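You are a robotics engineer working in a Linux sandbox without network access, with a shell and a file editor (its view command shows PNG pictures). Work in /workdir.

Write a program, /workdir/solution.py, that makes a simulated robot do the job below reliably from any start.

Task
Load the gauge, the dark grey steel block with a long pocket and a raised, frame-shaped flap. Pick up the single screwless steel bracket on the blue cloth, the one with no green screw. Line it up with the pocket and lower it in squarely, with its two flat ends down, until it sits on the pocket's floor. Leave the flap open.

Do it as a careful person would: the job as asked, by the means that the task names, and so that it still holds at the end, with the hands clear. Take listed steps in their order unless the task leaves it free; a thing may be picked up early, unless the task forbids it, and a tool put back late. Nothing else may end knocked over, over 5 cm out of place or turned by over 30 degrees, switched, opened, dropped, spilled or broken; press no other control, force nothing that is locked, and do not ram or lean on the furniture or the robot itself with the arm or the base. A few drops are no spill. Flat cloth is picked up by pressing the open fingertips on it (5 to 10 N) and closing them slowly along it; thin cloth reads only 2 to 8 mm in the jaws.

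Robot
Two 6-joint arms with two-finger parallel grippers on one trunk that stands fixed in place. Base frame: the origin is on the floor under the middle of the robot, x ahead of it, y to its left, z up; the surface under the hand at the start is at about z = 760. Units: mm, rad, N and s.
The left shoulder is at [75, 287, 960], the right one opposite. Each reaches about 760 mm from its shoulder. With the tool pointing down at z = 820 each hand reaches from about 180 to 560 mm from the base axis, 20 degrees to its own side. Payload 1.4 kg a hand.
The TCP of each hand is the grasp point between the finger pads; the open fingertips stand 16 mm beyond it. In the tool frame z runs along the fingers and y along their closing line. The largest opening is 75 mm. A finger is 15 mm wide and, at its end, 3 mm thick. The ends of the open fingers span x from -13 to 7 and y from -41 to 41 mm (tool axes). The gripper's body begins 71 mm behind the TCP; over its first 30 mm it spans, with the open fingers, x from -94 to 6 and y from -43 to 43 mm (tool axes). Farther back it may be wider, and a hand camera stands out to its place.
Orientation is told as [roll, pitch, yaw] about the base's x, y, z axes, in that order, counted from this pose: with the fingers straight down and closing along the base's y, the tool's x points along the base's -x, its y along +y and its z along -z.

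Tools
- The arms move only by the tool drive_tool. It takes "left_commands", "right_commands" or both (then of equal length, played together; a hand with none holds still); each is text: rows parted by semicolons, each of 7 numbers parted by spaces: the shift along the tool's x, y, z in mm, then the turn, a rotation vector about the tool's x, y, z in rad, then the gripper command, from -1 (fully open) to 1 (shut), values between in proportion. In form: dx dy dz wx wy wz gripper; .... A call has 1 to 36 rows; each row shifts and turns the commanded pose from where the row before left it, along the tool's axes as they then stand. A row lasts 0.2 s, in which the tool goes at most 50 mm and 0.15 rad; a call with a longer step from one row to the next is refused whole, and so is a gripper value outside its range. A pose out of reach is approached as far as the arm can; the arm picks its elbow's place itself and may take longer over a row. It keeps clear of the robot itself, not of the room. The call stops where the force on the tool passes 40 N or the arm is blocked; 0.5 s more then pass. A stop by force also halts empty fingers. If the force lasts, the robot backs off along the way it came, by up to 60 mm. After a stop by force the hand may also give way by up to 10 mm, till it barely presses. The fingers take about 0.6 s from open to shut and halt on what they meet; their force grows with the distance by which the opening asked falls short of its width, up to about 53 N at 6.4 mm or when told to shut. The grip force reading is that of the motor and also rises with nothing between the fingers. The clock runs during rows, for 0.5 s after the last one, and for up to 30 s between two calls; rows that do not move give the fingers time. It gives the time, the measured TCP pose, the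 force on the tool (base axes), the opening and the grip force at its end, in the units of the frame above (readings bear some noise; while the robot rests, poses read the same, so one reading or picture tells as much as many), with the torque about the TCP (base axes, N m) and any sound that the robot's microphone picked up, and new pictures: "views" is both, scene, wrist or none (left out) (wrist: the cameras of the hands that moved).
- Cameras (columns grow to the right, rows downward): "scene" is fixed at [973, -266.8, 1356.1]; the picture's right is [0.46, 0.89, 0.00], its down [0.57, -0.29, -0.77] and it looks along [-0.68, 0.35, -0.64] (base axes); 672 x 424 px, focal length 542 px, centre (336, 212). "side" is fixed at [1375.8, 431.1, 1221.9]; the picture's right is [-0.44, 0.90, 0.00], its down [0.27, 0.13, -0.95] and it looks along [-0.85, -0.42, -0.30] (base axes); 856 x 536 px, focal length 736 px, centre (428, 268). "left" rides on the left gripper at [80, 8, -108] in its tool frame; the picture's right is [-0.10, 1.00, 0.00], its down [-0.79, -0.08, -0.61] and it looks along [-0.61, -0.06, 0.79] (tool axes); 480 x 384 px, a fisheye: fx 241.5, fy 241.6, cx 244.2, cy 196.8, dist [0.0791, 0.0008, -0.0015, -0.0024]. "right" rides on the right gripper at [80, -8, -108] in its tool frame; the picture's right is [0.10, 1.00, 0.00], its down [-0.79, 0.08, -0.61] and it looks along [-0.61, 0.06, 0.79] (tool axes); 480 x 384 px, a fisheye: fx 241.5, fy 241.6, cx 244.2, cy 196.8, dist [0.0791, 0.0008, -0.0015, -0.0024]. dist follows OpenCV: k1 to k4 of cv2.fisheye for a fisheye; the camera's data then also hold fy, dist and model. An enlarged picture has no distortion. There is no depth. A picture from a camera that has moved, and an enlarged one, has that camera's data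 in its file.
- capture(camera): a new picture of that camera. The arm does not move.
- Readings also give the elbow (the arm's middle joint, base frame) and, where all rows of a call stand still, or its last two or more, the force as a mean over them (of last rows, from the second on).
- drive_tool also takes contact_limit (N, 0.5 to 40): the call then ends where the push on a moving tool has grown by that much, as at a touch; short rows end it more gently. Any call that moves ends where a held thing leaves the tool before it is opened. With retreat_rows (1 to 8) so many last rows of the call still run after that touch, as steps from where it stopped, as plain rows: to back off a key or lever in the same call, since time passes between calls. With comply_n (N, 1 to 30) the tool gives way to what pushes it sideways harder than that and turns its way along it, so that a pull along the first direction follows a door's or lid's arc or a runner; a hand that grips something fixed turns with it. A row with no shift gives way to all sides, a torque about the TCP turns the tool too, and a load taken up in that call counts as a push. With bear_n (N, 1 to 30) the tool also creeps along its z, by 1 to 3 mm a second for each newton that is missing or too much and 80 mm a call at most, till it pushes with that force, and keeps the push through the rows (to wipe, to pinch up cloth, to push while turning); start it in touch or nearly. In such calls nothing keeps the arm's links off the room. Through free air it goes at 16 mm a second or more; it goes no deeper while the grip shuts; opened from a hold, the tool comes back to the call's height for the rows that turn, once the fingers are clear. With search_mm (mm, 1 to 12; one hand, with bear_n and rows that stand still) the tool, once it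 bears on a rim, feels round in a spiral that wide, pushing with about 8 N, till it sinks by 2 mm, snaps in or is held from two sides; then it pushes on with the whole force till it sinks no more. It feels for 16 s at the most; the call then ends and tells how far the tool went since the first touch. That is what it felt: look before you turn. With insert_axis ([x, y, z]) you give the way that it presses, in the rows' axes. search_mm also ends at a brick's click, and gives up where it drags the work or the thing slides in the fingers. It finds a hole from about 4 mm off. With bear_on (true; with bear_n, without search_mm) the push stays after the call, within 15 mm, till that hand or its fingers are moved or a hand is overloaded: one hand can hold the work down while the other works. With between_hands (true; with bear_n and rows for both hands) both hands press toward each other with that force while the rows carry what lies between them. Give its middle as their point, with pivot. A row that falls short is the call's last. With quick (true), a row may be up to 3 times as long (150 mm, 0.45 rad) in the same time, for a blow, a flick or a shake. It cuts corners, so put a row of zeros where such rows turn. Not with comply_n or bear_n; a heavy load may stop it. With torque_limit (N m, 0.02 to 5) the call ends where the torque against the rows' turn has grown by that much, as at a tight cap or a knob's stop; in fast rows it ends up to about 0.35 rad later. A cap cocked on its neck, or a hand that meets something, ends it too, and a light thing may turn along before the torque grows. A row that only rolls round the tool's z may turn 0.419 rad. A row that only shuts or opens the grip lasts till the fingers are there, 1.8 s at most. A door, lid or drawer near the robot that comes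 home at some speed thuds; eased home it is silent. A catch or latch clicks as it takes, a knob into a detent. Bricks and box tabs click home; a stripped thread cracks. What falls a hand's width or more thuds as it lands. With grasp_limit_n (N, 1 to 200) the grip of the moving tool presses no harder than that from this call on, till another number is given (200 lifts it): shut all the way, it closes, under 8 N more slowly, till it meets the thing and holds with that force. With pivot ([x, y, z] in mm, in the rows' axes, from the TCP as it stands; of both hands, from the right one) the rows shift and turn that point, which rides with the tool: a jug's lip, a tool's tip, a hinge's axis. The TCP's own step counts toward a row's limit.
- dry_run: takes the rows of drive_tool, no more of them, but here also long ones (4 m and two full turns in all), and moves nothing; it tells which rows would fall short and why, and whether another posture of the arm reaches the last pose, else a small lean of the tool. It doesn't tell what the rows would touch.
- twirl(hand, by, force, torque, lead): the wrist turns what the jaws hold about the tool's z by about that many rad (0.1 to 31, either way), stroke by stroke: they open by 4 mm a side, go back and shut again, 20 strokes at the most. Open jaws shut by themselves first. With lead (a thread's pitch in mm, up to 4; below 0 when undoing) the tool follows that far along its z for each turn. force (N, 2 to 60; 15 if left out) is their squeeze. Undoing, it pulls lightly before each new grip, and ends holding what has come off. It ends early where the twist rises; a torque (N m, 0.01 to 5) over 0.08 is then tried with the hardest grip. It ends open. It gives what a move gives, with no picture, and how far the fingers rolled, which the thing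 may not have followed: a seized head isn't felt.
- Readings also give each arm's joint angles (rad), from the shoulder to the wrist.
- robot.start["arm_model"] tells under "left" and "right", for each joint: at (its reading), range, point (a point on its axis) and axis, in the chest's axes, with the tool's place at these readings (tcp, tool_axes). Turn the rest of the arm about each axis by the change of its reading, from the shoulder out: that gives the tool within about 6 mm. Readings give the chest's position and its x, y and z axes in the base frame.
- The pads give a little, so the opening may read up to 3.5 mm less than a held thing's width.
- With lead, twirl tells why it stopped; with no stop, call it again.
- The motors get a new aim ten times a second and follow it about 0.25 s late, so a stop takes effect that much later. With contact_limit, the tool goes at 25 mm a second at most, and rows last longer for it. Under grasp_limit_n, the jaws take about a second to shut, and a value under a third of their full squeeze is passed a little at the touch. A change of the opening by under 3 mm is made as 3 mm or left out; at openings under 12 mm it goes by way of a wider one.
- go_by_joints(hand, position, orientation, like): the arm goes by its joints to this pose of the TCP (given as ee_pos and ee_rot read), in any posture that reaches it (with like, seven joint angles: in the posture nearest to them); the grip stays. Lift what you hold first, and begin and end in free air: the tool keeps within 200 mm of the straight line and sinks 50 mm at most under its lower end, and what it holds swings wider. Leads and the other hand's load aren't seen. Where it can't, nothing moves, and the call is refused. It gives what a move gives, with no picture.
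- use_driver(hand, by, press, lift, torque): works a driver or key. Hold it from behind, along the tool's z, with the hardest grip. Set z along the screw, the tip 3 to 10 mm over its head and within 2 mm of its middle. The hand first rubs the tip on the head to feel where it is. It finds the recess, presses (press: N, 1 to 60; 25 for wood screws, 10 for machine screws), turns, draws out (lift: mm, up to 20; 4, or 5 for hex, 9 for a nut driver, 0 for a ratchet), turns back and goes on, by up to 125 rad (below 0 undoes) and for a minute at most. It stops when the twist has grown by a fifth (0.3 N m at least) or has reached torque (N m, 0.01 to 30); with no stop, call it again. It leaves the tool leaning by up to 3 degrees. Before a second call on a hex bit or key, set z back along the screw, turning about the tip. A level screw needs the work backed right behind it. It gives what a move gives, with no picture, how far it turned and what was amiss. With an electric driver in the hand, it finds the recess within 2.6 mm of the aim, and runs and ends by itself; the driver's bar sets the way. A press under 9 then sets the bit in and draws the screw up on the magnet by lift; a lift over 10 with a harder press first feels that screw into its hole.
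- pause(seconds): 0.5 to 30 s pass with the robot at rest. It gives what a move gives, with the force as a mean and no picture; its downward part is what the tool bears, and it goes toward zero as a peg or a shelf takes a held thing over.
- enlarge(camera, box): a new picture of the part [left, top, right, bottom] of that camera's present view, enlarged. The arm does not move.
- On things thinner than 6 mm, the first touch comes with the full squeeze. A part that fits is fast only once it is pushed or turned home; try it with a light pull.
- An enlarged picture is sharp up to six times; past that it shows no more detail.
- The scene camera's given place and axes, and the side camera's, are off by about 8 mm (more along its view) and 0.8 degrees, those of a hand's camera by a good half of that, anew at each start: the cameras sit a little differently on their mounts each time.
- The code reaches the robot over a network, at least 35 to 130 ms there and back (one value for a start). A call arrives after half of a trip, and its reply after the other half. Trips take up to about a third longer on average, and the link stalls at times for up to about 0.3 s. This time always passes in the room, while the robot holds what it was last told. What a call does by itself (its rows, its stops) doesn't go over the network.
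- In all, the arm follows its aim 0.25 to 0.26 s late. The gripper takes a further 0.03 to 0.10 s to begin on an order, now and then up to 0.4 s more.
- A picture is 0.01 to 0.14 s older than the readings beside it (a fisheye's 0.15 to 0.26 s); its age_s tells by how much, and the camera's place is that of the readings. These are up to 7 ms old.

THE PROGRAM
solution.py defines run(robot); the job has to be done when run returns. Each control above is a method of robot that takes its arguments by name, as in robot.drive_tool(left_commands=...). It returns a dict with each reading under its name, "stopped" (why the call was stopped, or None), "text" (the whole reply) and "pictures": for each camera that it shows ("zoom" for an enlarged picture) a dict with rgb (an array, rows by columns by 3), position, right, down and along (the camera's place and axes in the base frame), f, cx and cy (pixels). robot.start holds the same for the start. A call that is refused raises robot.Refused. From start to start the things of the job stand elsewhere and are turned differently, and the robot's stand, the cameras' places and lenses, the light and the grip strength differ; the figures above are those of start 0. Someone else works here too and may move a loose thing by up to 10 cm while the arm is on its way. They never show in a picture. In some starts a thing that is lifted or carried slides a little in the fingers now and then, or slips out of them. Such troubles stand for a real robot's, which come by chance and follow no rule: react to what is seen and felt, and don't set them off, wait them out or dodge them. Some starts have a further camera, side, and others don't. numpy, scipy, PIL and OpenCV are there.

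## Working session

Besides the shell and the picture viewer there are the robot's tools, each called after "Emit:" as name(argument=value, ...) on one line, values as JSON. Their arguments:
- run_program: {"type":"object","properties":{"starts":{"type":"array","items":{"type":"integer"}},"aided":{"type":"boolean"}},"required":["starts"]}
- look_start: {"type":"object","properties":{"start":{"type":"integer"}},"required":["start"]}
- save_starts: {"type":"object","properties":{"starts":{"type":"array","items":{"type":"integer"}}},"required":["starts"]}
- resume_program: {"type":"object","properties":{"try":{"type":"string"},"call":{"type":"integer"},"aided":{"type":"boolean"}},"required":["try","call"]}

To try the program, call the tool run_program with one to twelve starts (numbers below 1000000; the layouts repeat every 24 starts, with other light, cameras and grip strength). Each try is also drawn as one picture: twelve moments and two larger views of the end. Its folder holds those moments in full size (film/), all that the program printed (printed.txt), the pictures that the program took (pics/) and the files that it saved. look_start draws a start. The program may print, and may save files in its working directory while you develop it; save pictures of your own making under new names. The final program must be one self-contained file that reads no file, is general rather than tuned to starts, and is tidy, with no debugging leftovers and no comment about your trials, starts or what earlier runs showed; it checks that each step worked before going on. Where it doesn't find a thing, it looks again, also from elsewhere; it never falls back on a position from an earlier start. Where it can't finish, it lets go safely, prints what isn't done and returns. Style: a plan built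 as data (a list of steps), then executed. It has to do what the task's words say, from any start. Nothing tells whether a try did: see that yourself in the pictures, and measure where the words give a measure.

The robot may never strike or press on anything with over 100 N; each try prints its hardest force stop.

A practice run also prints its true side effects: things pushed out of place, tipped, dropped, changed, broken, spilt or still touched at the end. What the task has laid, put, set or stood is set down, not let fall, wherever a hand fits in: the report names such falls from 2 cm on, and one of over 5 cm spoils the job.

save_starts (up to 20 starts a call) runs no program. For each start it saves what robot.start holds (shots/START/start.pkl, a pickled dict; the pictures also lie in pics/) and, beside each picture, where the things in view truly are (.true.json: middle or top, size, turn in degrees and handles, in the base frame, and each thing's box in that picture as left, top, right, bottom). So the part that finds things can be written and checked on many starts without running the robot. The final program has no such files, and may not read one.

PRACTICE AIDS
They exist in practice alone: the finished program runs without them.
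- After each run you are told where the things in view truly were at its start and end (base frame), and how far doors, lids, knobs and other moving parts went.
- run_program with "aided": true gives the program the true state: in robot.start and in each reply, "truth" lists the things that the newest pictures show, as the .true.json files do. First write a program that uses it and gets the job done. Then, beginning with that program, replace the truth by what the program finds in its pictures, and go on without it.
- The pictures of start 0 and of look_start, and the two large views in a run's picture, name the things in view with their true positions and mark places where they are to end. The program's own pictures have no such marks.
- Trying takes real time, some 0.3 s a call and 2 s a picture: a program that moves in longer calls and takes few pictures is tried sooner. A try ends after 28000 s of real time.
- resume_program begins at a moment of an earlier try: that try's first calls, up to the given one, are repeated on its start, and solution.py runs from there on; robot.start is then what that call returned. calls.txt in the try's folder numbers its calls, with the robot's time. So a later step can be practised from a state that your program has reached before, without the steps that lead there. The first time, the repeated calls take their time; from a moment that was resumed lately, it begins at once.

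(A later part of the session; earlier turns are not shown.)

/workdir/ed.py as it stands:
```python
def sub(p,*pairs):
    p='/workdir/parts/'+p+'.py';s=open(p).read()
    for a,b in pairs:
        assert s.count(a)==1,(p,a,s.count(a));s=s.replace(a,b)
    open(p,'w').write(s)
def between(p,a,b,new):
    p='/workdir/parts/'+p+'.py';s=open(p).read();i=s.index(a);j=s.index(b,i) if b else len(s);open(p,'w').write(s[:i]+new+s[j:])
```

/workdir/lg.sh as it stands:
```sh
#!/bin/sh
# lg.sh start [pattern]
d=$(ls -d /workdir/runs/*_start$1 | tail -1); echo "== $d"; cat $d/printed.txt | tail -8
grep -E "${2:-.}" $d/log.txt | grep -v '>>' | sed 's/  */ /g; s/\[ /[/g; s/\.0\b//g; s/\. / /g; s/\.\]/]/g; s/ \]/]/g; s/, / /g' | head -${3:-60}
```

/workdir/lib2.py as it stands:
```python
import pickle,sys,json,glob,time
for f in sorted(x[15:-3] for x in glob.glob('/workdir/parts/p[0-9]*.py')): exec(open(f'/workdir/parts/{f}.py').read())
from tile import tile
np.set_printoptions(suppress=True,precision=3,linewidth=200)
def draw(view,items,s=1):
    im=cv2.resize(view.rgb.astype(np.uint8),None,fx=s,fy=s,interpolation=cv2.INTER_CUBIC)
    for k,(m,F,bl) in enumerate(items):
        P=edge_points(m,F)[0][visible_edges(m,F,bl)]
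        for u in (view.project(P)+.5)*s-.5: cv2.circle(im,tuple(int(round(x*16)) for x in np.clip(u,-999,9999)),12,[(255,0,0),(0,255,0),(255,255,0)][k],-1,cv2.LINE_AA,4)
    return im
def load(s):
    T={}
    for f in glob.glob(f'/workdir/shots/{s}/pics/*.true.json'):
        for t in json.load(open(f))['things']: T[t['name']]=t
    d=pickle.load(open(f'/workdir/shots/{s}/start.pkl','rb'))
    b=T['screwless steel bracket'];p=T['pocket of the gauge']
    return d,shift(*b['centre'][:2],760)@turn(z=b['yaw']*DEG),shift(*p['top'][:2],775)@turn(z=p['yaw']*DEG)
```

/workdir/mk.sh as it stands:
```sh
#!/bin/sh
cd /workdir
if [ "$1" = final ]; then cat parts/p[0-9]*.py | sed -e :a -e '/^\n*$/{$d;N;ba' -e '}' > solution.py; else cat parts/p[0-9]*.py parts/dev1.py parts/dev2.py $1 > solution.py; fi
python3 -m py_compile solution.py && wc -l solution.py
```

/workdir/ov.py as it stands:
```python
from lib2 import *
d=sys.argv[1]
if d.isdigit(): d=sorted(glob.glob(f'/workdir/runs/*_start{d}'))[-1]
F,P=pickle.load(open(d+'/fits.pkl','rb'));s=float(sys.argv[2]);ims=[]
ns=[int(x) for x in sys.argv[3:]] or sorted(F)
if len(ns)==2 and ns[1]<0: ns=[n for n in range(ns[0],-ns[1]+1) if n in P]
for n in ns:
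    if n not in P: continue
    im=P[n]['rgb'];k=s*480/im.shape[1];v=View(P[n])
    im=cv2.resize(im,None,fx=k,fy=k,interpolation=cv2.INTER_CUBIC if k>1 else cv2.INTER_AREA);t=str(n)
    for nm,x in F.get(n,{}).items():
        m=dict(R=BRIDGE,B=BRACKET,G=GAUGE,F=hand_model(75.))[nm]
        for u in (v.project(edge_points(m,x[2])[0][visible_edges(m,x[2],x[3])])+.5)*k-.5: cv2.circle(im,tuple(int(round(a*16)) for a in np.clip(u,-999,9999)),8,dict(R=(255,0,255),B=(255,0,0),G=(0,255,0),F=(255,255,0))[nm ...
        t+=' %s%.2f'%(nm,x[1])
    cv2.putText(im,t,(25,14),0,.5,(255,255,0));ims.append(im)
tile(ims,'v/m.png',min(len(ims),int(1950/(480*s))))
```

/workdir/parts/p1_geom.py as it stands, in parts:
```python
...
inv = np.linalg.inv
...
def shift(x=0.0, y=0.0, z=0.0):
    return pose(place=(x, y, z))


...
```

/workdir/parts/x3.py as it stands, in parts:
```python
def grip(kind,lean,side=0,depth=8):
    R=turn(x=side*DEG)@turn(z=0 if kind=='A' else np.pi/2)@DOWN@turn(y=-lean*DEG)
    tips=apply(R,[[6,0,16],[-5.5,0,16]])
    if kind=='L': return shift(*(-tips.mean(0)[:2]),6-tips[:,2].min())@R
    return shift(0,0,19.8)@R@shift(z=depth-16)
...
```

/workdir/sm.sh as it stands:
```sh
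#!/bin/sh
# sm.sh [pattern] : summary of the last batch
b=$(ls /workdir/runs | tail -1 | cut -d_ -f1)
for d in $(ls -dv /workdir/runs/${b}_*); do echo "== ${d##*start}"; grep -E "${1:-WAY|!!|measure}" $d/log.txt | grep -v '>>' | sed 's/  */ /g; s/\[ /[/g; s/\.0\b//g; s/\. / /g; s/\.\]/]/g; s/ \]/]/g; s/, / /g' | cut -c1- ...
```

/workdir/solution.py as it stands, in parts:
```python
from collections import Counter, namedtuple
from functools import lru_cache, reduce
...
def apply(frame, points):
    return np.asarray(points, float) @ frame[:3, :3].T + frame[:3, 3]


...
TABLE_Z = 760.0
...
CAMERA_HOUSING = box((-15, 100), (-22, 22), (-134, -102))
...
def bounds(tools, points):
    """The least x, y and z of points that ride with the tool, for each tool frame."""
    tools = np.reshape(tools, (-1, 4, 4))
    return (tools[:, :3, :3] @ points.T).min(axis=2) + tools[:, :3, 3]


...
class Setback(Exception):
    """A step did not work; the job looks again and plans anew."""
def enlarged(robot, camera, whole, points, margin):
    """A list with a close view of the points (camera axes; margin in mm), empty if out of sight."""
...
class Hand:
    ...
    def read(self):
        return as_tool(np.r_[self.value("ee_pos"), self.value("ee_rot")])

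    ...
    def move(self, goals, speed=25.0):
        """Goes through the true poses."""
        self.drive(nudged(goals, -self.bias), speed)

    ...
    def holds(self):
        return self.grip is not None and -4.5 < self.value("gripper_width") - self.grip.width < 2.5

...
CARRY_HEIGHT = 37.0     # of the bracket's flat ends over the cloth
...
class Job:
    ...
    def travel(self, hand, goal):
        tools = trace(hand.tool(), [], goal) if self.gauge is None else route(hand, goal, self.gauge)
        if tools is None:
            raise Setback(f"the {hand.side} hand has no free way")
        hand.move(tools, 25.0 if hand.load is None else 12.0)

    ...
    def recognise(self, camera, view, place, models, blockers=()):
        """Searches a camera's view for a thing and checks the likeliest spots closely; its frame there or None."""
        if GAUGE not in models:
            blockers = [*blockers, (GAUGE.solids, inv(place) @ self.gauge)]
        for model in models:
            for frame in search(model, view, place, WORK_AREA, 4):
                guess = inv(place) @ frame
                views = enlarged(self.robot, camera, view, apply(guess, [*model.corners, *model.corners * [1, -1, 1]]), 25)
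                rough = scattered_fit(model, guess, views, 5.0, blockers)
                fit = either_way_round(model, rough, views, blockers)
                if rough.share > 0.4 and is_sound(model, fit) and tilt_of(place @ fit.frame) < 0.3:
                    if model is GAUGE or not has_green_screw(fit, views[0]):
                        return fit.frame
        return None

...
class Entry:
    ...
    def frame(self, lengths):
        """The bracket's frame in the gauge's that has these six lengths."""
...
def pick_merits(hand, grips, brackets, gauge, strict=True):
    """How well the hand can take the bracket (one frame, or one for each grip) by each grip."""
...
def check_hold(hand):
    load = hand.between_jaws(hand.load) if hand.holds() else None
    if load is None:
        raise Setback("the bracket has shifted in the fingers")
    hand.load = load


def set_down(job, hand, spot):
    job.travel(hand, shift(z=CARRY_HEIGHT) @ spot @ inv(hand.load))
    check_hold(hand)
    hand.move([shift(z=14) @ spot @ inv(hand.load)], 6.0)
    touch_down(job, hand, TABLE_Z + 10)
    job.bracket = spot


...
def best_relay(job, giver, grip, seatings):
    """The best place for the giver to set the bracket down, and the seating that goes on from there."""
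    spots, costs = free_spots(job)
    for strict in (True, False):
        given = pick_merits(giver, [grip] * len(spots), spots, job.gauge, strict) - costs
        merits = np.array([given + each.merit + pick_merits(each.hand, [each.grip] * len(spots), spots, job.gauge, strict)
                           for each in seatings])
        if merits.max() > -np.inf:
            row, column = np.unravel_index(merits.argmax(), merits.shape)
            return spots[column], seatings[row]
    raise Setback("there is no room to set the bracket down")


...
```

Emit:
run_program(starts=[78,83,84,85,87,89,90,91,92,93,110,102], aided=true)

```text
start 78: the program ran to its end; ended at 194 s after 110 calls; force stops 0; side effects: none; picture: runs/022_start78/film.png
truly, at the start (base frame, mm): screwless steel bracket middle [430.0, 66.0, 770.0], turned 161.0 degrees; pocket of the gauge top [454.0, -38.0, 769.0], turned 19.0 degrees; flap of the gauge middle [443.0, -6.0, 821.0], turned to 100.0 degrees (shut 0.0, open 100.0); steel pocket gauge middle [455.0, -42.0, 772.0], turned 19.0 degrees; brown liner paper middle [470.0, 400.0, 760.0], its own corners [[606.0, 239.0, 760.0], [583.0, 579.0, 760.0], [333.0, 561.0, 760.0], [357.0, 222.0, 760.0]], 100% lying open
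truly, at the end (base frame, mm): screwless steel bracket middle [454.0, -38.0, 780.0], turned 19.0 degrees; pocket of the gauge top [454.0, -38.0, 769.0], turned 19.0 degrees; brown liner paper middle [470.0, 400.0, 760.0], its own corners [[606.0, 239.0, 760.0], [583.0, 579.0, 760.0], [333.0, 561.0, 760.0], [357.0, 222.0, 760.0]], 100% lying open; cream rag middle [590.0, -543.0, 777.0], its own corners [[583.0, -566.0, 761.0], [499.0, -556.0, 779.0], [583.0, -413.0, 761.0], [674.0, -553.0, 761.0]], 35% lying open; flap of the gauge middle [443.0, -6.0, 821.0], turned to 100.0 degrees (shut 0.0, open 100.0); steel pocket gauge middle [455.0, -42.0, 772.0], turned 19.0 degrees
truly, parts that move: flap of the gauge turns from 0 (shut) to 100 (open) degrees: 100 at the start, 100 to 100 on the way, 100 at the end

start 83: the program ran to its end; ended at 254 s after 121 calls; force stops 0; side effects: none; picture: runs/022_start83/film.png
truly, at the start (base frame, mm): screwless steel bracket middle [652.0, 79.0, 770.0], turned 177.0 degrees; pocket of the gauge top [516.0, -188.0, 769.0], turned -91.0 degrees; flap of the gauge middle [550.0, -188.0, 821.0], turned to 100.0 degrees (shut 0.0, open 100.0); steel pocket gauge middle [512.0, -188.0, 772.0], turned -91.0 degrees; brown liner paper middle [420.0, 400.0, 760.0], its own corners [[557.0, 239.0, 760.0], [533.0, 578.0, 760.0], [283.0, 561.0, 760.0], [307.0, 222.0, 760.0]], 100% lying open; cream rag middle [540.0, -543.0, 777.0], its own corners [[533.0, -566.0, 761.0], [449.0, -557.0, 779.0], [533.0, -414.0, 761.0], [624.0, -553.0, 761.0]], 35% lying open
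truly, at the end (base frame, mm): screwless steel bracket middle [516.0, -188.0, 780.0], turned 89.0 degrees; pocket of the gauge top [516.0, -188.0, 769.0], turned -91.0 degrees; brown liner paper middle [420.0, 400.0, 760.0], its own corners [[557.0, 239.0, 760.0], [533.0, 578.0, 760.0], [283.0, 561.0, 760.0], [307.0, 222.0, 760.0]], 100% lying open; cream rag middle [540.0, -543.0, 777.0], its own corners [[533.0, -566.0, 761.0], [449.0, -557.0, 779.0], [533.0, -414.0, 761.0], [624.0, -553.0, 761.0]], 35% lying open; flap of the gauge middle [550.0, -188.0, 821.0], turned to 100.0 degrees (shut 0.0, open 100.0); steel pocket gauge middle [512.0, -188.0, 772.0], turned -91.0 degrees
truly, parts that move: flap of the gauge turns from 0 (shut) to 100 (open) degrees: 100 at the start, 100 to 100 on the way, 100 at the end

start 84: the program ran to its end; ended at 154 s after 78 calls; force stops 0; side effects: none; picture: runs/022_start84/film.png
truly, at the start (base frame, mm): screwless steel bracket middle [470.0, 110.0, 770.0], turned -48.0 degrees; pocket of the gauge top [541.0, -235.0, 769.0], turned -31.0 degrees; brown liner paper middle [420.0, 400.0, 760.0], its own corners [[556.0, 239.0, 760.0], [533.0, 579.0, 760.0], [283.0, 561.0, 760.0], [307.0, 222.0, 760.0]], 100% lying open; flap of the gauge middle [559.0, -206.0, 821.0], turned to 100.0 degrees (shut 0.0, open 100.0); steel pocket gauge middle [539.0, -238.0, 772.0], turned -31.0 degrees
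truly, at the end (base frame, mm): screwless steel bracket middle [541.0, -234.0, 780.0], turned -31.0 degrees; pocket of the gauge top [541.0, -235.0, 769.0], turned -31.0 degrees; brown liner paper middle [420.0, 400.0, 760.0], its own corners [[556.0, 239.0, 760.0], [533.0, 579.0, 760.0], [283.0, 561.0, 760.0], [307.0, 222.0, 760.0]], 100% lying open; flap of the gauge middle [559.0, -206.0, 821.0], turned to 100.0 degrees (shut 0.0, open 100.0); steel pocket gauge middle [539.0, -238.0, 772.0], turned -31.0 degrees; cream rag middle [540.0, -543.0, 777.0], its own corners [[533.0, -566.0, 761.0], [449.0, -556.0, 779.0], [533.0, -413.0, 761.0], [624.0, -553.0, 761.0]], 35% lying open
truly, parts that move: flap of the gauge turns from 0 (shut) to 100 (open) degrees: 100 at the start, 100 to 100 on the way, 100 at the end

start 85: the program ran to its end; ended at 97 s after 70 calls; force stops 0; side effects: none; picture: runs/022_start85/film.png
truly, at the start (base frame, mm): screwless steel bracket middle [372.0, 92.0, 770.0], turned 62.0 degrees; pocket of the gauge top [389.0, -151.0, 769.0], turned -172.0 degrees; flap of the gauge middle [394.0, -184.0, 821.0], turned to 100.0 degrees (shut 0.0, open 100.0); steel pocket gauge middle [388.0, -147.0, 772.0], turned -172.0 degrees; brown liner paper middle [420.0, 400.0, 760.0], its own corners [[557.0, 239.0, 760.0], [533.0, 578.0, 760.0], [283.0, 561.0, 760.0], [307.0, 222.0, 760.0]], 100% lying open
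truly, at the end (base frame, mm): screwless steel bracket middle [389.0, -151.0, 780.0], turned 8.0 degrees; pocket of the gauge top [389.0, -151.0, 769.0], turned -172.0 degrees; brown liner paper middle [420.0, 400.0, 760.0], its own corners [[557.0, 239.0, 760.0], [533.0, 578.0, 760.0], [283.0, 561.0, 760.0], [307.0, 222.0, 760.0]], 100% lying open; flap of the gauge middle [394.0, -184.0, 821.0], turned to 100.0 degrees (shut 0.0, open 100.0); steel pocket gauge middle [388.0, -147.0, 772.0], turned -172.0 degrees; cream rag middle [540.0, -543.0, 777.0], its own corners [[533.0, -566.0, 761.0], [449.0, -557.0, 779.0], [533.0, -414.0, 761.0], [624.0, -553.0, 761.0]], 35% lying open
truly, parts that move: flap of the gauge turns from 0 (shut) to 100 (open) degrees: 100 at the start, 100 to 100 on the way, 100 at the end

start 87: the program ran to its end; ended at 126 s after 90 calls; force stops 0; side effects: none; picture: runs/022_start87/film.png
truly, at the start (base frame, mm): screwless steel bracket middle [430.0, 90.0, 770.0], turned 19.0 degrees; pocket of the gauge top [396.0, -121.0, 769.0], turned -122.0 degrees; flap of the gauge middle [425.0, -139.0, 821.0], turned to 100.0 degrees (shut 0.0, open 100.0); steel pocket gauge middle [393.0, -119.0, 772.0], turned -122.0 degrees; brown liner paper middle [420.0, 400.0, 760.0], its own corners [[556.0, 239.0, 760.0], [533.0, 579.0, 760.0], [283.0, 561.0, 760.0], [307.0, 222.0, 760.0]], 100% lying open
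truly, at the end (base frame, mm): screwless steel bracket middle [396.0, -121.0, 780.0], turned 58.0 degrees; pocket of the gauge top [396.0, -121.0, 769.0], turned -122.0 degrees; brown liner paper middle [420.0, 400.0, 760.0], its own corners [[556.0, 239.0, 760.0], [533.0, 579.0, 760.0], [283.0, 561.0, 760.0], [307.0, 222.0, 760.0]], 100% lying open; flap of the gauge middle [425.0, -139.0, 821.0], turned to 100.0 degrees (shut 0.0, open 100.0); steel pocket gauge middle [393.0, -119.0, 772.0], turned -122.0 degrees; cream rag middle [540.0, -543.0, 777.0], its own corners [[533.0, -566.0, 761.0], [449.0, -556.0, 779.0], [533.0, -413.0, 761.0], [624.0, -553.0, 761.0]], 35% lying open
truly, parts that move: flap of the gauge turns from 0 (shut) to 100 (open) degrees: 100 at the start, 100 to 100 on the way, 100 at the end
Could not pick up the bracket: the bracket is not where it was.

start 89: the program ran to its end; ended at 129 s after 88 calls; force stops 0; side effects: none; picture: runs/022_start89/film.png
truly, at the start (base frame, mm): screwless steel bracket middle [487.0, -17.0, 770.0], turned -98.0 degrees; pocket of the gauge top [346.0, -228.0, 769.0], turned 53.0 degrees; flap of the gauge middle [319.0, -208.0, 821.0], turned to 100.0 degrees (shut 0.0, open 100.0); steel pocket gauge middle [349.0, -230.0, 772.0], turned 53.0 degrees; brown liner paper middle [370.0, 450.0, 760.0], its own corners [[507.0, 289.0, 760.0], [483.0, 628.0, 760.0], [233.0, 611.0, 760.0], [257.0, 272.0, 760.0]], 100% lying open; cream rag middle [490.0, -493.0, 777.0], its own corners [[483.0, -516.0, 761.0], [399.0, -507.0, 779.0], [483.0, -364.0, 761.0], [574.0, -503.0, 761.0]], 35% lying open
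truly, at the end (base frame, mm): screwless steel bracket middle [345.0, -227.0, 780.0], turned -128.0 degrees; pocket of the gauge top [345.0, -227.0, 769.0], turned 52.0 degrees; brown liner paper middle [370.0, 450.0, 760.0], its own corners [[507.0, 289.0, 760.0], [483.0, 628.0, 760.0], [233.0, 611.0, 760.0], [257.0, 272.0, 760.0]], 100% lying open; flap of the gauge middle [318.0, -207.0, 821.0], turned to 100.0 degrees (shut 0.0, open 100.0); steel pocket gauge middle [348.0, -230.0, 772.0], turned 52.0 degrees; cream rag middle [490.0, -493.0, 777.0], its own corners [[483.0, -516.0, 761.0], [399.0, -507.0, 779.0], [483.0, -364.0, 761.0], [574.0, -503.0, 761.0]], 35% lying open
truly, parts that move: flap of the gauge turns from 0 (shut) to 100 (open) degrees: 100 at the start, 100 to 100 on the way, 100 at the end

start 90: the program ran to its end; ended at 119 s after 73 calls; force stops 0; side effects: none; picture: runs/022_start90/film.png
truly, at the start (base frame, mm): screwless steel bracket middle [429.0, 103.0, 770.0], turned 9.0 degrees; pocket of the gauge top [460.0, -71.0, 769.0], turned -57.0 degrees; flap of the gauge middle [489.0, -53.0, 821.0], turned to 100.0 degrees (shut 0.0, open 100.0); steel pocket gauge middle [457.0, -73.0, 772.0], turned -57.0 degrees; brown liner paper middle [420.0, 350.0, 760.0], its own corners [[557.0, 189.0, 760.0], [533.0, 528.0, 760.0], [283.0, 511.0, 760.0], [307.0, 172.0, 760.0]], 100% lying open
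truly, at the end (base frame, mm): screwless steel bracket middle [460.0, -71.0, 780.0], turned -57.0 degrees; pocket of the gauge top [460.0, -71.0, 769.0], turned -57.0 degrees; brown liner paper middle [420.0, 350.0, 760.0], its own corners [[557.0, 189.0, 760.0], [533.0, 528.0, 760.0], [283.0, 511.0, 760.0], [307.0, 172.0, 760.0]], 100% lying open; cream rag middle [540.0, -593.0, 777.0], its own corners [[533.0, -616.0, 761.0], [449.0, -607.0, 779.0], [533.0, -464.0, 761.0], [624.0, -603.0, 761.0]], 35% lying open; steel pocket gauge middle [457.0, -73.0, 772.0], turned -57.0 degrees; flap of the gauge middle [489.0, -53.0, 821.0], turned to 100.0 degrees (shut 0.0, open 100.0)
truly, parts that move: flap of the gauge turns from 0 (shut) to 100 (open) degrees: 100 at the start, 100 to 100 on the way, 100 at the end

start 91: the program ran to its end; ended at 120 s after 75 calls; force stops 0; side effects: none; picture: runs/022_start91/film.png
truly, at the start (base frame, mm): screwless steel bracket middle [407.0, 118.0, 770.0], turned 6.0 degrees; pocket of the gauge top [401.0, -61.0, 769.0], turned -76.0 degrees; flap of the gauge middle [434.0, -53.0, 821.0], turned to 100.0 degrees (shut 0.0, open 100.0); steel pocket gauge middle [397.0, -62.0, 772.0], turned -76.0 degrees; brown liner paper middle [420.0, 400.0, 760.0], its own corners [[557.0, 239.0, 760.0], [533.0, 578.0, 760.0], [283.0, 561.0, 760.0], [307.0, 222.0, 760.0]], 100% lying open
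truly, at the end (base frame, mm): screwless steel bracket middle [401.0, -61.0, 780.0], turned -76.0 degrees; pocket of the gauge top [401.0, -61.0, 769.0], turned -76.0 degrees; brown liner paper middle [420.0, 400.0, 760.0], its own corners [[557.0, 239.0, 760.0], [533.0, 578.0, 760.0], [283.0, 561.0, 760.0], [307.0, 222.0, 760.0]], 100% lying open; cream rag middle [540.0, -543.0, 777.0], its own corners [[533.0, -566.0, 761.0], [449.0, -557.0, 779.0], [533.0, -414.0, 761.0], [624.0, -553.0, 761.0]], 35% lying open; flap of the gauge middle [434.0, -53.0, 821.0], turned to 100.0 degrees (shut 0.0, open 100.0); steel pocket gauge middle [397.0, -62.0, 772.0], turned -76.0 degrees
truly, parts that move: flap of the gauge turns from 0 (shut) to 100 (open) degrees: 100 at the start, 100 to 100 on the way, 100 at the end

start 92: the program ran to its end; ended at 183 s after 132 calls; force stops 0; side effects: none; picture: runs/022_start92/film.png
truly, at the start (base frame, mm): screwless steel bracket middle [620.0, 82.0, 770.0], turned -46.0 degrees; pocket of the gauge top [578.0, -127.0, 769.0], turned -54.0 degrees; brown liner paper middle [420.0, 350.0, 760.0], its own corners [[556.0, 189.0, 760.0], [533.0, 529.0, 760.0], [283.0, 511.0, 760.0], [307.0, 172.0, 760.0]], 100% lying open; steel pocket gauge middle [575.0, -129.0, 772.0], turned -54.0 degrees; flap of the gauge middle [606.0, -107.0, 821.0], turned to 100.0 degrees (shut 0.0, open 100.0)
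truly, at the end (base frame, mm): screwless steel bracket middle [578.0, -127.0, 780.0], turned -54.0 degrees; pocket of the gauge top [578.0, -127.0, 769.0], turned -54.0 degrees; brown liner paper middle [420.0, 350.0, 760.0], its own corners [[556.0, 189.0, 760.0], [533.0, 529.0, 760.0], [283.0, 511.0, 760.0], [307.0, 172.0, 760.0]], 100% lying open; cream rag middle [540.0, -593.0, 777.0], its own corners [[533.0, -616.0, 761.0], [449.0, -606.0, 779.0], [533.0, -463.0, 761.0], [624.0, -603.0, 761.0]], 35% lying open; steel pocket gauge middle [575.0, -129.0, 772.0], turned -54.0 degrees
truly, parts that move: flap of the gauge turns from 0 (shut) to 100 (open) degrees: 100 at the start, 100 to 100 on the way, 100 at the end

start 93: the program ran to its end; ended at 109 s after 75 calls; force stops 0; side effects: none; picture: runs/022_start93/film.png
truly, at the start (base frame, mm): screwless steel bracket middle [494.0, 116.0, 770.0], turned -68.0 degrees; pocket of the gauge top [499.0, -152.0, 769.0], turned -63.0 degrees; brown liner paper middle [420.0, 400.0, 760.0], its own corners [[556.0, 239.0, 760.0], [533.0, 579.0, 760.0], [283.0, 561.0, 760.0], [307.0, 222.0, 760.0]], 100% lying open; flap of the gauge middle [529.0, -137.0, 821.0], turned to 100.0 degrees (shut 0.0, open 100.0); steel pocket gauge middle [495.0, -154.0, 772.0], turned -63.0 degrees
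truly, at the end (base frame, mm): screwless steel bracket middle [499.0, -152.0, 780.0], turned -63.0 degrees; pocket of the gauge top [499.0, -152.0, 769.0], turned -63.0 degrees; brown liner paper middle [420.0, 400.0, 760.0], its own corners [[556.0, 239.0, 760.0], [533.0, 579.0, 760.0], [283.0, 561.0, 760.0], [307.0, 222.0, 760.0]], 100% lying open; cream rag middle [540.0, -543.0, 777.0], its own corners [[533.0, -566.0, 761.0], [449.0, -556.0, 779.0], [533.0, -413.0, 761.0], [624.0, -553.0, 761.0]], 35% lying open; steel pocket gauge middle [496.0, -154.0, 772.0], turned -63.0 degrees; flap of the gauge middle [529.0, -137.0, 821.0], turned to 100.0 degrees (shut 0.0, open 100.0)
truly, parts that move: flap of the gauge turns from 0 (shut) to 100 (open) degrees: 100 at the start, 100 to 100 on the way, 100 at the end

start 110: the program ran to its end; ended at 188 s after 99 calls; force stops 0; side effects: none; picture: runs/022_start110/film.png
truly, at the start (base frame, mm): screwless steel bracket middle [693.0, 105.0, 770.0], turned 123.0 degrees; pocket of the gauge top [668.0, -115.0, 769.0], turned -103.0 degrees; brown liner paper middle [470.0, 450.0, 760.0], its own corners [[606.0, 289.0, 760.0], [583.0, 629.0, 760.0], [333.0, 611.0, 760.0], [357.0, 272.0, 760.0]], 100% lying open; steel pocket gauge middle [664.0, -114.0, 772.0], turned -103.0 degrees; flap of the gauge middle [701.0, -123.0, 821.0], turned to 100.0 degrees (shut 0.0, open 100.0)
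truly, at the end (base frame, mm): screwless steel bracket middle [562.0, 157.0, 770.0], turned 140.0 degrees; pocket of the gauge top [668.0, -115.0, 769.0], turned -103.0 degrees; brown liner paper middle [470.0, 450.0, 760.0], its own corners [[606.0, 289.0, 760.0], [583.0, 629.0, 760.0], [333.0, 611.0, 760.0], [357.0, 272.0, 760.0]], 100% lying open; cream rag middle [590.0, -493.0, 777.0], its own corners [[583.0, -516.0, 761.0], [499.0, -506.0, 779.0], [583.0, -363.0, 761.0], [674.0, -503.0, 761.0]], 35% lying open
truly, parts that move: flap of the gauge turns from 0 (shut) to 100 (open) degrees: 100 at the start, 100 to 100 on the way, 100 at the end
Could not set it down for a better grip: the bracket has shifted in the fingers.
Could not set it down for a better grip: the bracket has shifted in the fingers.
Could not set it down for a better grip: the bracket has shifted in the fingers.
Could not set it down for a better grip: the bracket has shifted in the fingers.
Could not set it down for a better grip: the bracket has shifted in the fingers.
Could not set it down for a better grip: the bracket has shifted in the fingers.
Could not set it down for a better grip: the bracket has shifted in the fingers.
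Could not set it down for a better grip: the bracket has shifted in the fingers.
Could not set it down for a better grip: the bracket has shifted in the fingers.
Could not put the bracket down: the bracket has shifted in the fingers.
Not done: the bracket does not sit in the gauge's pocket.

start 102: the program ran to its end; ended at 194 s after 121 calls; force stops 0; side effects: none; picture: runs/022_start102/film.png
truly, at the start (base frame, mm): screwless steel bracket middle [430.0, 66.0, 770.0], turned 161.0 degrees; pocket of the gauge top [454.0, -38.0, 769.0], turned 19.0 degrees; flap of the gauge middle [443.0, -6.0, 821.0], turned to 100.0 degrees (shut 0.0, open 100.0); steel pocket gauge middle [455.0, -42.0, 772.0], turned 19.0 degrees; brown liner paper middle [470.0, 400.0, 760.0], its own corners [[606.0, 239.0, 760.0], [583.0, 579.0, 760.0], [333.0, 561.0, 760.0], [357.0, 222.0, 760.0]], 100% lying open
truly, at the end (base frame, mm): screwless steel bracket middle [454.0, -38.0, 780.0], turned 19.0 degrees; pocket of the gauge top [454.0, -38.0, 769.0], turned 19.0 degrees; brown liner paper middle [470.0, 400.0, 760.0], its own corners [[606.0, 239.0, 760.0], [583.0, 579.0, 760.0], [333.0, 561.0, 760.0], [357.0, 222.0, 760.0]], 100% lying open; cream rag middle [590.0, -543.0, 777.0], its own corners [[583.0, -566.0, 761.0], [499.0, -556.0, 779.0], [583.0, -413.0, 761.0], [674.0, -553.0, 761.0]], 35% lying open; flap of the gauge middle [443.0, -6.0, 821.0], turned to 100.0 degrees (shut 0.0, open 100.0); steel pocket gauge middle [455.0, -42.0, 772.0], turned 19.0 degrees
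truly, parts that move: flap of the gauge turns from 0 (shut) to 100 (open) degrees: 100 at the start, 100 to 100 on the way, 100 at the end
```

```bash
cd /workdir && mkdir -p bak/022 && cp parts/p[0-9]*.py bak/022/ && ./lg.sh 110 'jaws|plan (pick|set)|!!' 14 | tail -14 | cut -c1-150; ./sm.sh 'WAY F' | tr '\n' ' '; ns=$(grep jaws runs/022_start110/log.txt | awk '{print $1}' | sed -n '2,4p'); python3 ov.py 110 0.8 $ns
```

```text
 plan pick up the bracket ['left' 'grip w12 [31 2 25 9 -48 -175] cost 2.41']
 plan set it down for a better grip ['left' '[550 40 760 0 0 120]']
 plan pick up the bracket ['right' 'grip w67 [0 11 22 0 -44 -90] cost 0.57']
26 jaws B0.93/293 [0.1 0 0 -0 0 -0.1] 31.9
29 jaws B1.00/175 [-2.4 -6.1 1.2 -1.7 0.2 11.4] 10.8
31 jaws B0.51/83 R0.97/32 None 10.1
31 !! set_down Setback('the bracket has shifted in the fingers') ([551 49 785] 121 16 [760 810])
 plan set it down for a better grip ['left' '[510 -40 760 0 0 120]']
 plan pick up the bracket ['right' 'grip w67 [0 11 22 0 -44 -90] cost 0.57']
36 jaws B0.51/87 R0.71/56 None 10.1
36 !! set_down Setback('the bracket has shifted in the fingers') ([509 -32 785] 121 13 [762 807])
 plan set it down for a better grip ['left' '[470 -160 760 0 0 120]']
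 plan pick up the bracket ['right' 'grip w67 [0 11 22 0 -44 -90] cost 0.57']
42 jaws B0.49/84 R0.77/48 None 10.1
== 78 == 83 == 84 == 85 == 87 == 89 == 90 == 91 == 92 == 93 == 102 == 110 
```

View /workdir/v/m.png

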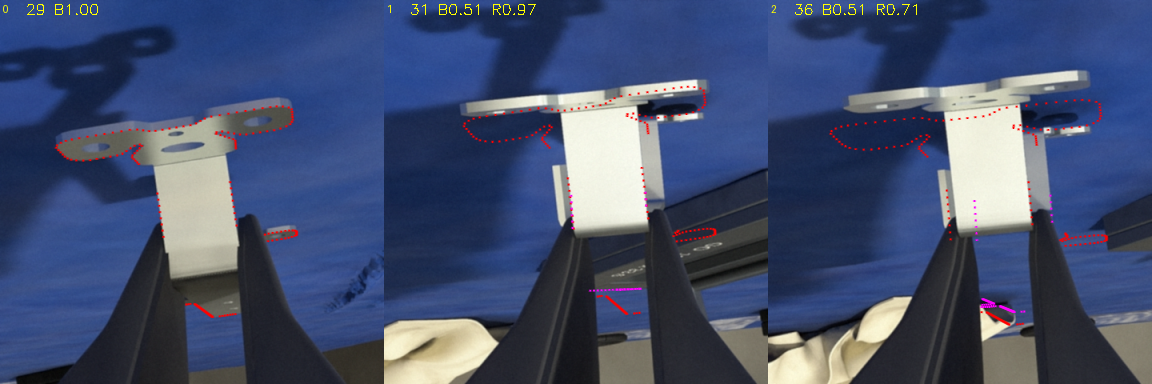

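```bash
cd /workdir && cat > e.py <<'E'
from ed import *
sub('p7_job',
("""    job.travel(hand, shift(z=CARRY_HEIGHT) @ spot @ inv(hand.load))
    check_hold(hand)
    hand.move([shift(z=14) @ spot @ inv(hand.load)], 6.0)
""","""    goal = spot @ inv(hand.load)
    if bounds(goal, CAMERA_HOUSING)[0, 2] < TABLE_Z + 10:      # it has sagged; the cloth will right it
        goal = spot @ hand.grip.frame
    job.travel(hand, shift(z=CARRY_HEIGHT) @ goal)
    hand.move([shift(z=14) @ goal], 6.0)
    if not hand.holds():
        raise Setback("the bracket has slipped out")
"""))
E
python3 e.py; ./mk.sh; awk 'length>120{print FILENAME": "FNR": "length}' parts/p[0-9]*.py; sed -n 30,81p parts/p1_geom.py; python3 -m pyflakes solution.py 2>&1 | head -3
```

```text
1720 solution.py
parts/p7_job.py: 66: 123
parts/p7_job.py: 514: 122
def turn(x=0.0, y=0.0, z=0.0):
    return pose(cv2.Rodrigues(np.array([x, y, z], float))[0])


HALF_TURN = turn(z=np.pi)


def rotvec(frame):
    return Rotation.from_matrix(frame[:3, :3]).as_rotvec()


def apply(frame, points):
    return np.asarray(points, float) @ frame[:3, :3].T + frame[:3, 3]


def nudged(frames, step):
    """The frames shifted by step[:3] and turned about their own origins by step[3:] (outer axes)."""
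    result = turn(*step[3:]) @ frames
    result[..., :3, 3] = np.asarray(frames)[..., :3, 3] + step[:3]
    return result


def gap(start, goal):
    """The step with which nudged() takes start to goal."""
    return np.r_[goal[:3, 3] - start[:3, 3], rotvec(goal[:3, :3] @ start[:3, :3].T)]


def apart(first, second):
    """How differently two things lie on the table (mm), counting their turn."""
    return norm(gap(first, second) * [1, 1, 0, 0, 0, 120])


def yaw_of(frame):
    return np.arctan2(frame[1, 0], frame[0, 0])


def tilt_of(frame):
    return np.arccos(np.clip(frame[2, 2], -1, 1))


def wrapped(angle):
    return (angle + np.pi) % (2 * np.pi) - np.pi


def unit(vectors):
    return vectors / (norm(vectors, axis=-1, keepdims=True) + 1e-12)


def box(xs, ys, zs):
    return np.array([[x, y, z] for x in xs for y in ys for z in zs], float)
python3.13: No module named pyflakes
```

```bash
cd /workdir && cat > e.py <<'E'
from ed import *
sub('p7_job',
("""                views = enlarged(self.robot, camera, view, apply(guess, [*model.corners, *model.corners * [1, -1, 1]]), 25)
""","""                either_way = apply(guess, [*model.corners, *model.corners * [1, -1, 1]])
                views = enlarged(self.robot, camera, view, either_way, 25)
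"""),
("""        merits = np.array([given + each.merit + pick_merits(each.hand, [each.grip] * len(spots), spots, job.gauge, strict)
                           for each in seatings])
""","""        taken = [pick_merits(each.hand, [each.grip] * len(spots), spots, job.gauge, strict) for each in seatings]
        merits = given + np.array(taken) + [[each.merit] for each in seatings]
"""))
sub('p1_geom',("from collections import",'''"""Loads the pocket gauge: picks the screwless bracket off the cloth and seats it in the pocket.

The gauge and the bracket are found by fitting their shapes to the pictures. A plan, a list of
steps, is made from where they stand and then carried out. Every step checks its own outcome;
after a setback the robot looks again and plans anew from the state that it finds.
"""

from collections import'''),
("""def rotvec(frame):
    return Rotation.from_matrix(frame[:3, :3]).as_rotvec()


""",""),
("rotvec(goal[:3, :3] @ start[:3, :3].T)]","Rotation.from_matrix(goal[:3, :3] @ start[:3, :3].T).as_rotvec()]"))
E
python3 e.py; grep -n "[^_]rotvec(" parts/p[0-9]*.py parts/dev[12].py; ./mk.sh final; python3 - <<'E'
import ast,re,collections
src=open('/workdir/solution.py').read();t=ast.parse(src)
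names=[n.name for n in ast.walk(t) if isinstance(n,(ast.FunctionDef,ast.ClassDef))]+[x.id for n in t.body if isinstance(n,ast.Assign) for x in ast.walk(n.targets[0]) if isinstance(x,ast.Name)]+re.findall(r'self\.(\w+)',src)
print([n for n in set(names) if len(re.findall(r'\b'+n+r'\b',src))<2])
for f in ast.walk(t):
    if isinstance(f,ast.FunctionDef):
        st={x.id for x in ast.walk(f) if isinstance(x,ast.Name) and isinstance(x.ctx,ast.Store)}|{a.arg for a in f.args.args}
        ld={x.id for x in ast.walk(f) if isinstance(x,ast.Name) and isinstance(x.ctx,ast.Load)}
        if st-ld-{'_'}: print(f.name,st-ld-{'_'})
E
./mk.sh
```

```text
1631 solution.py
['run']
touch_down {'job'}
1724 solution.py
```

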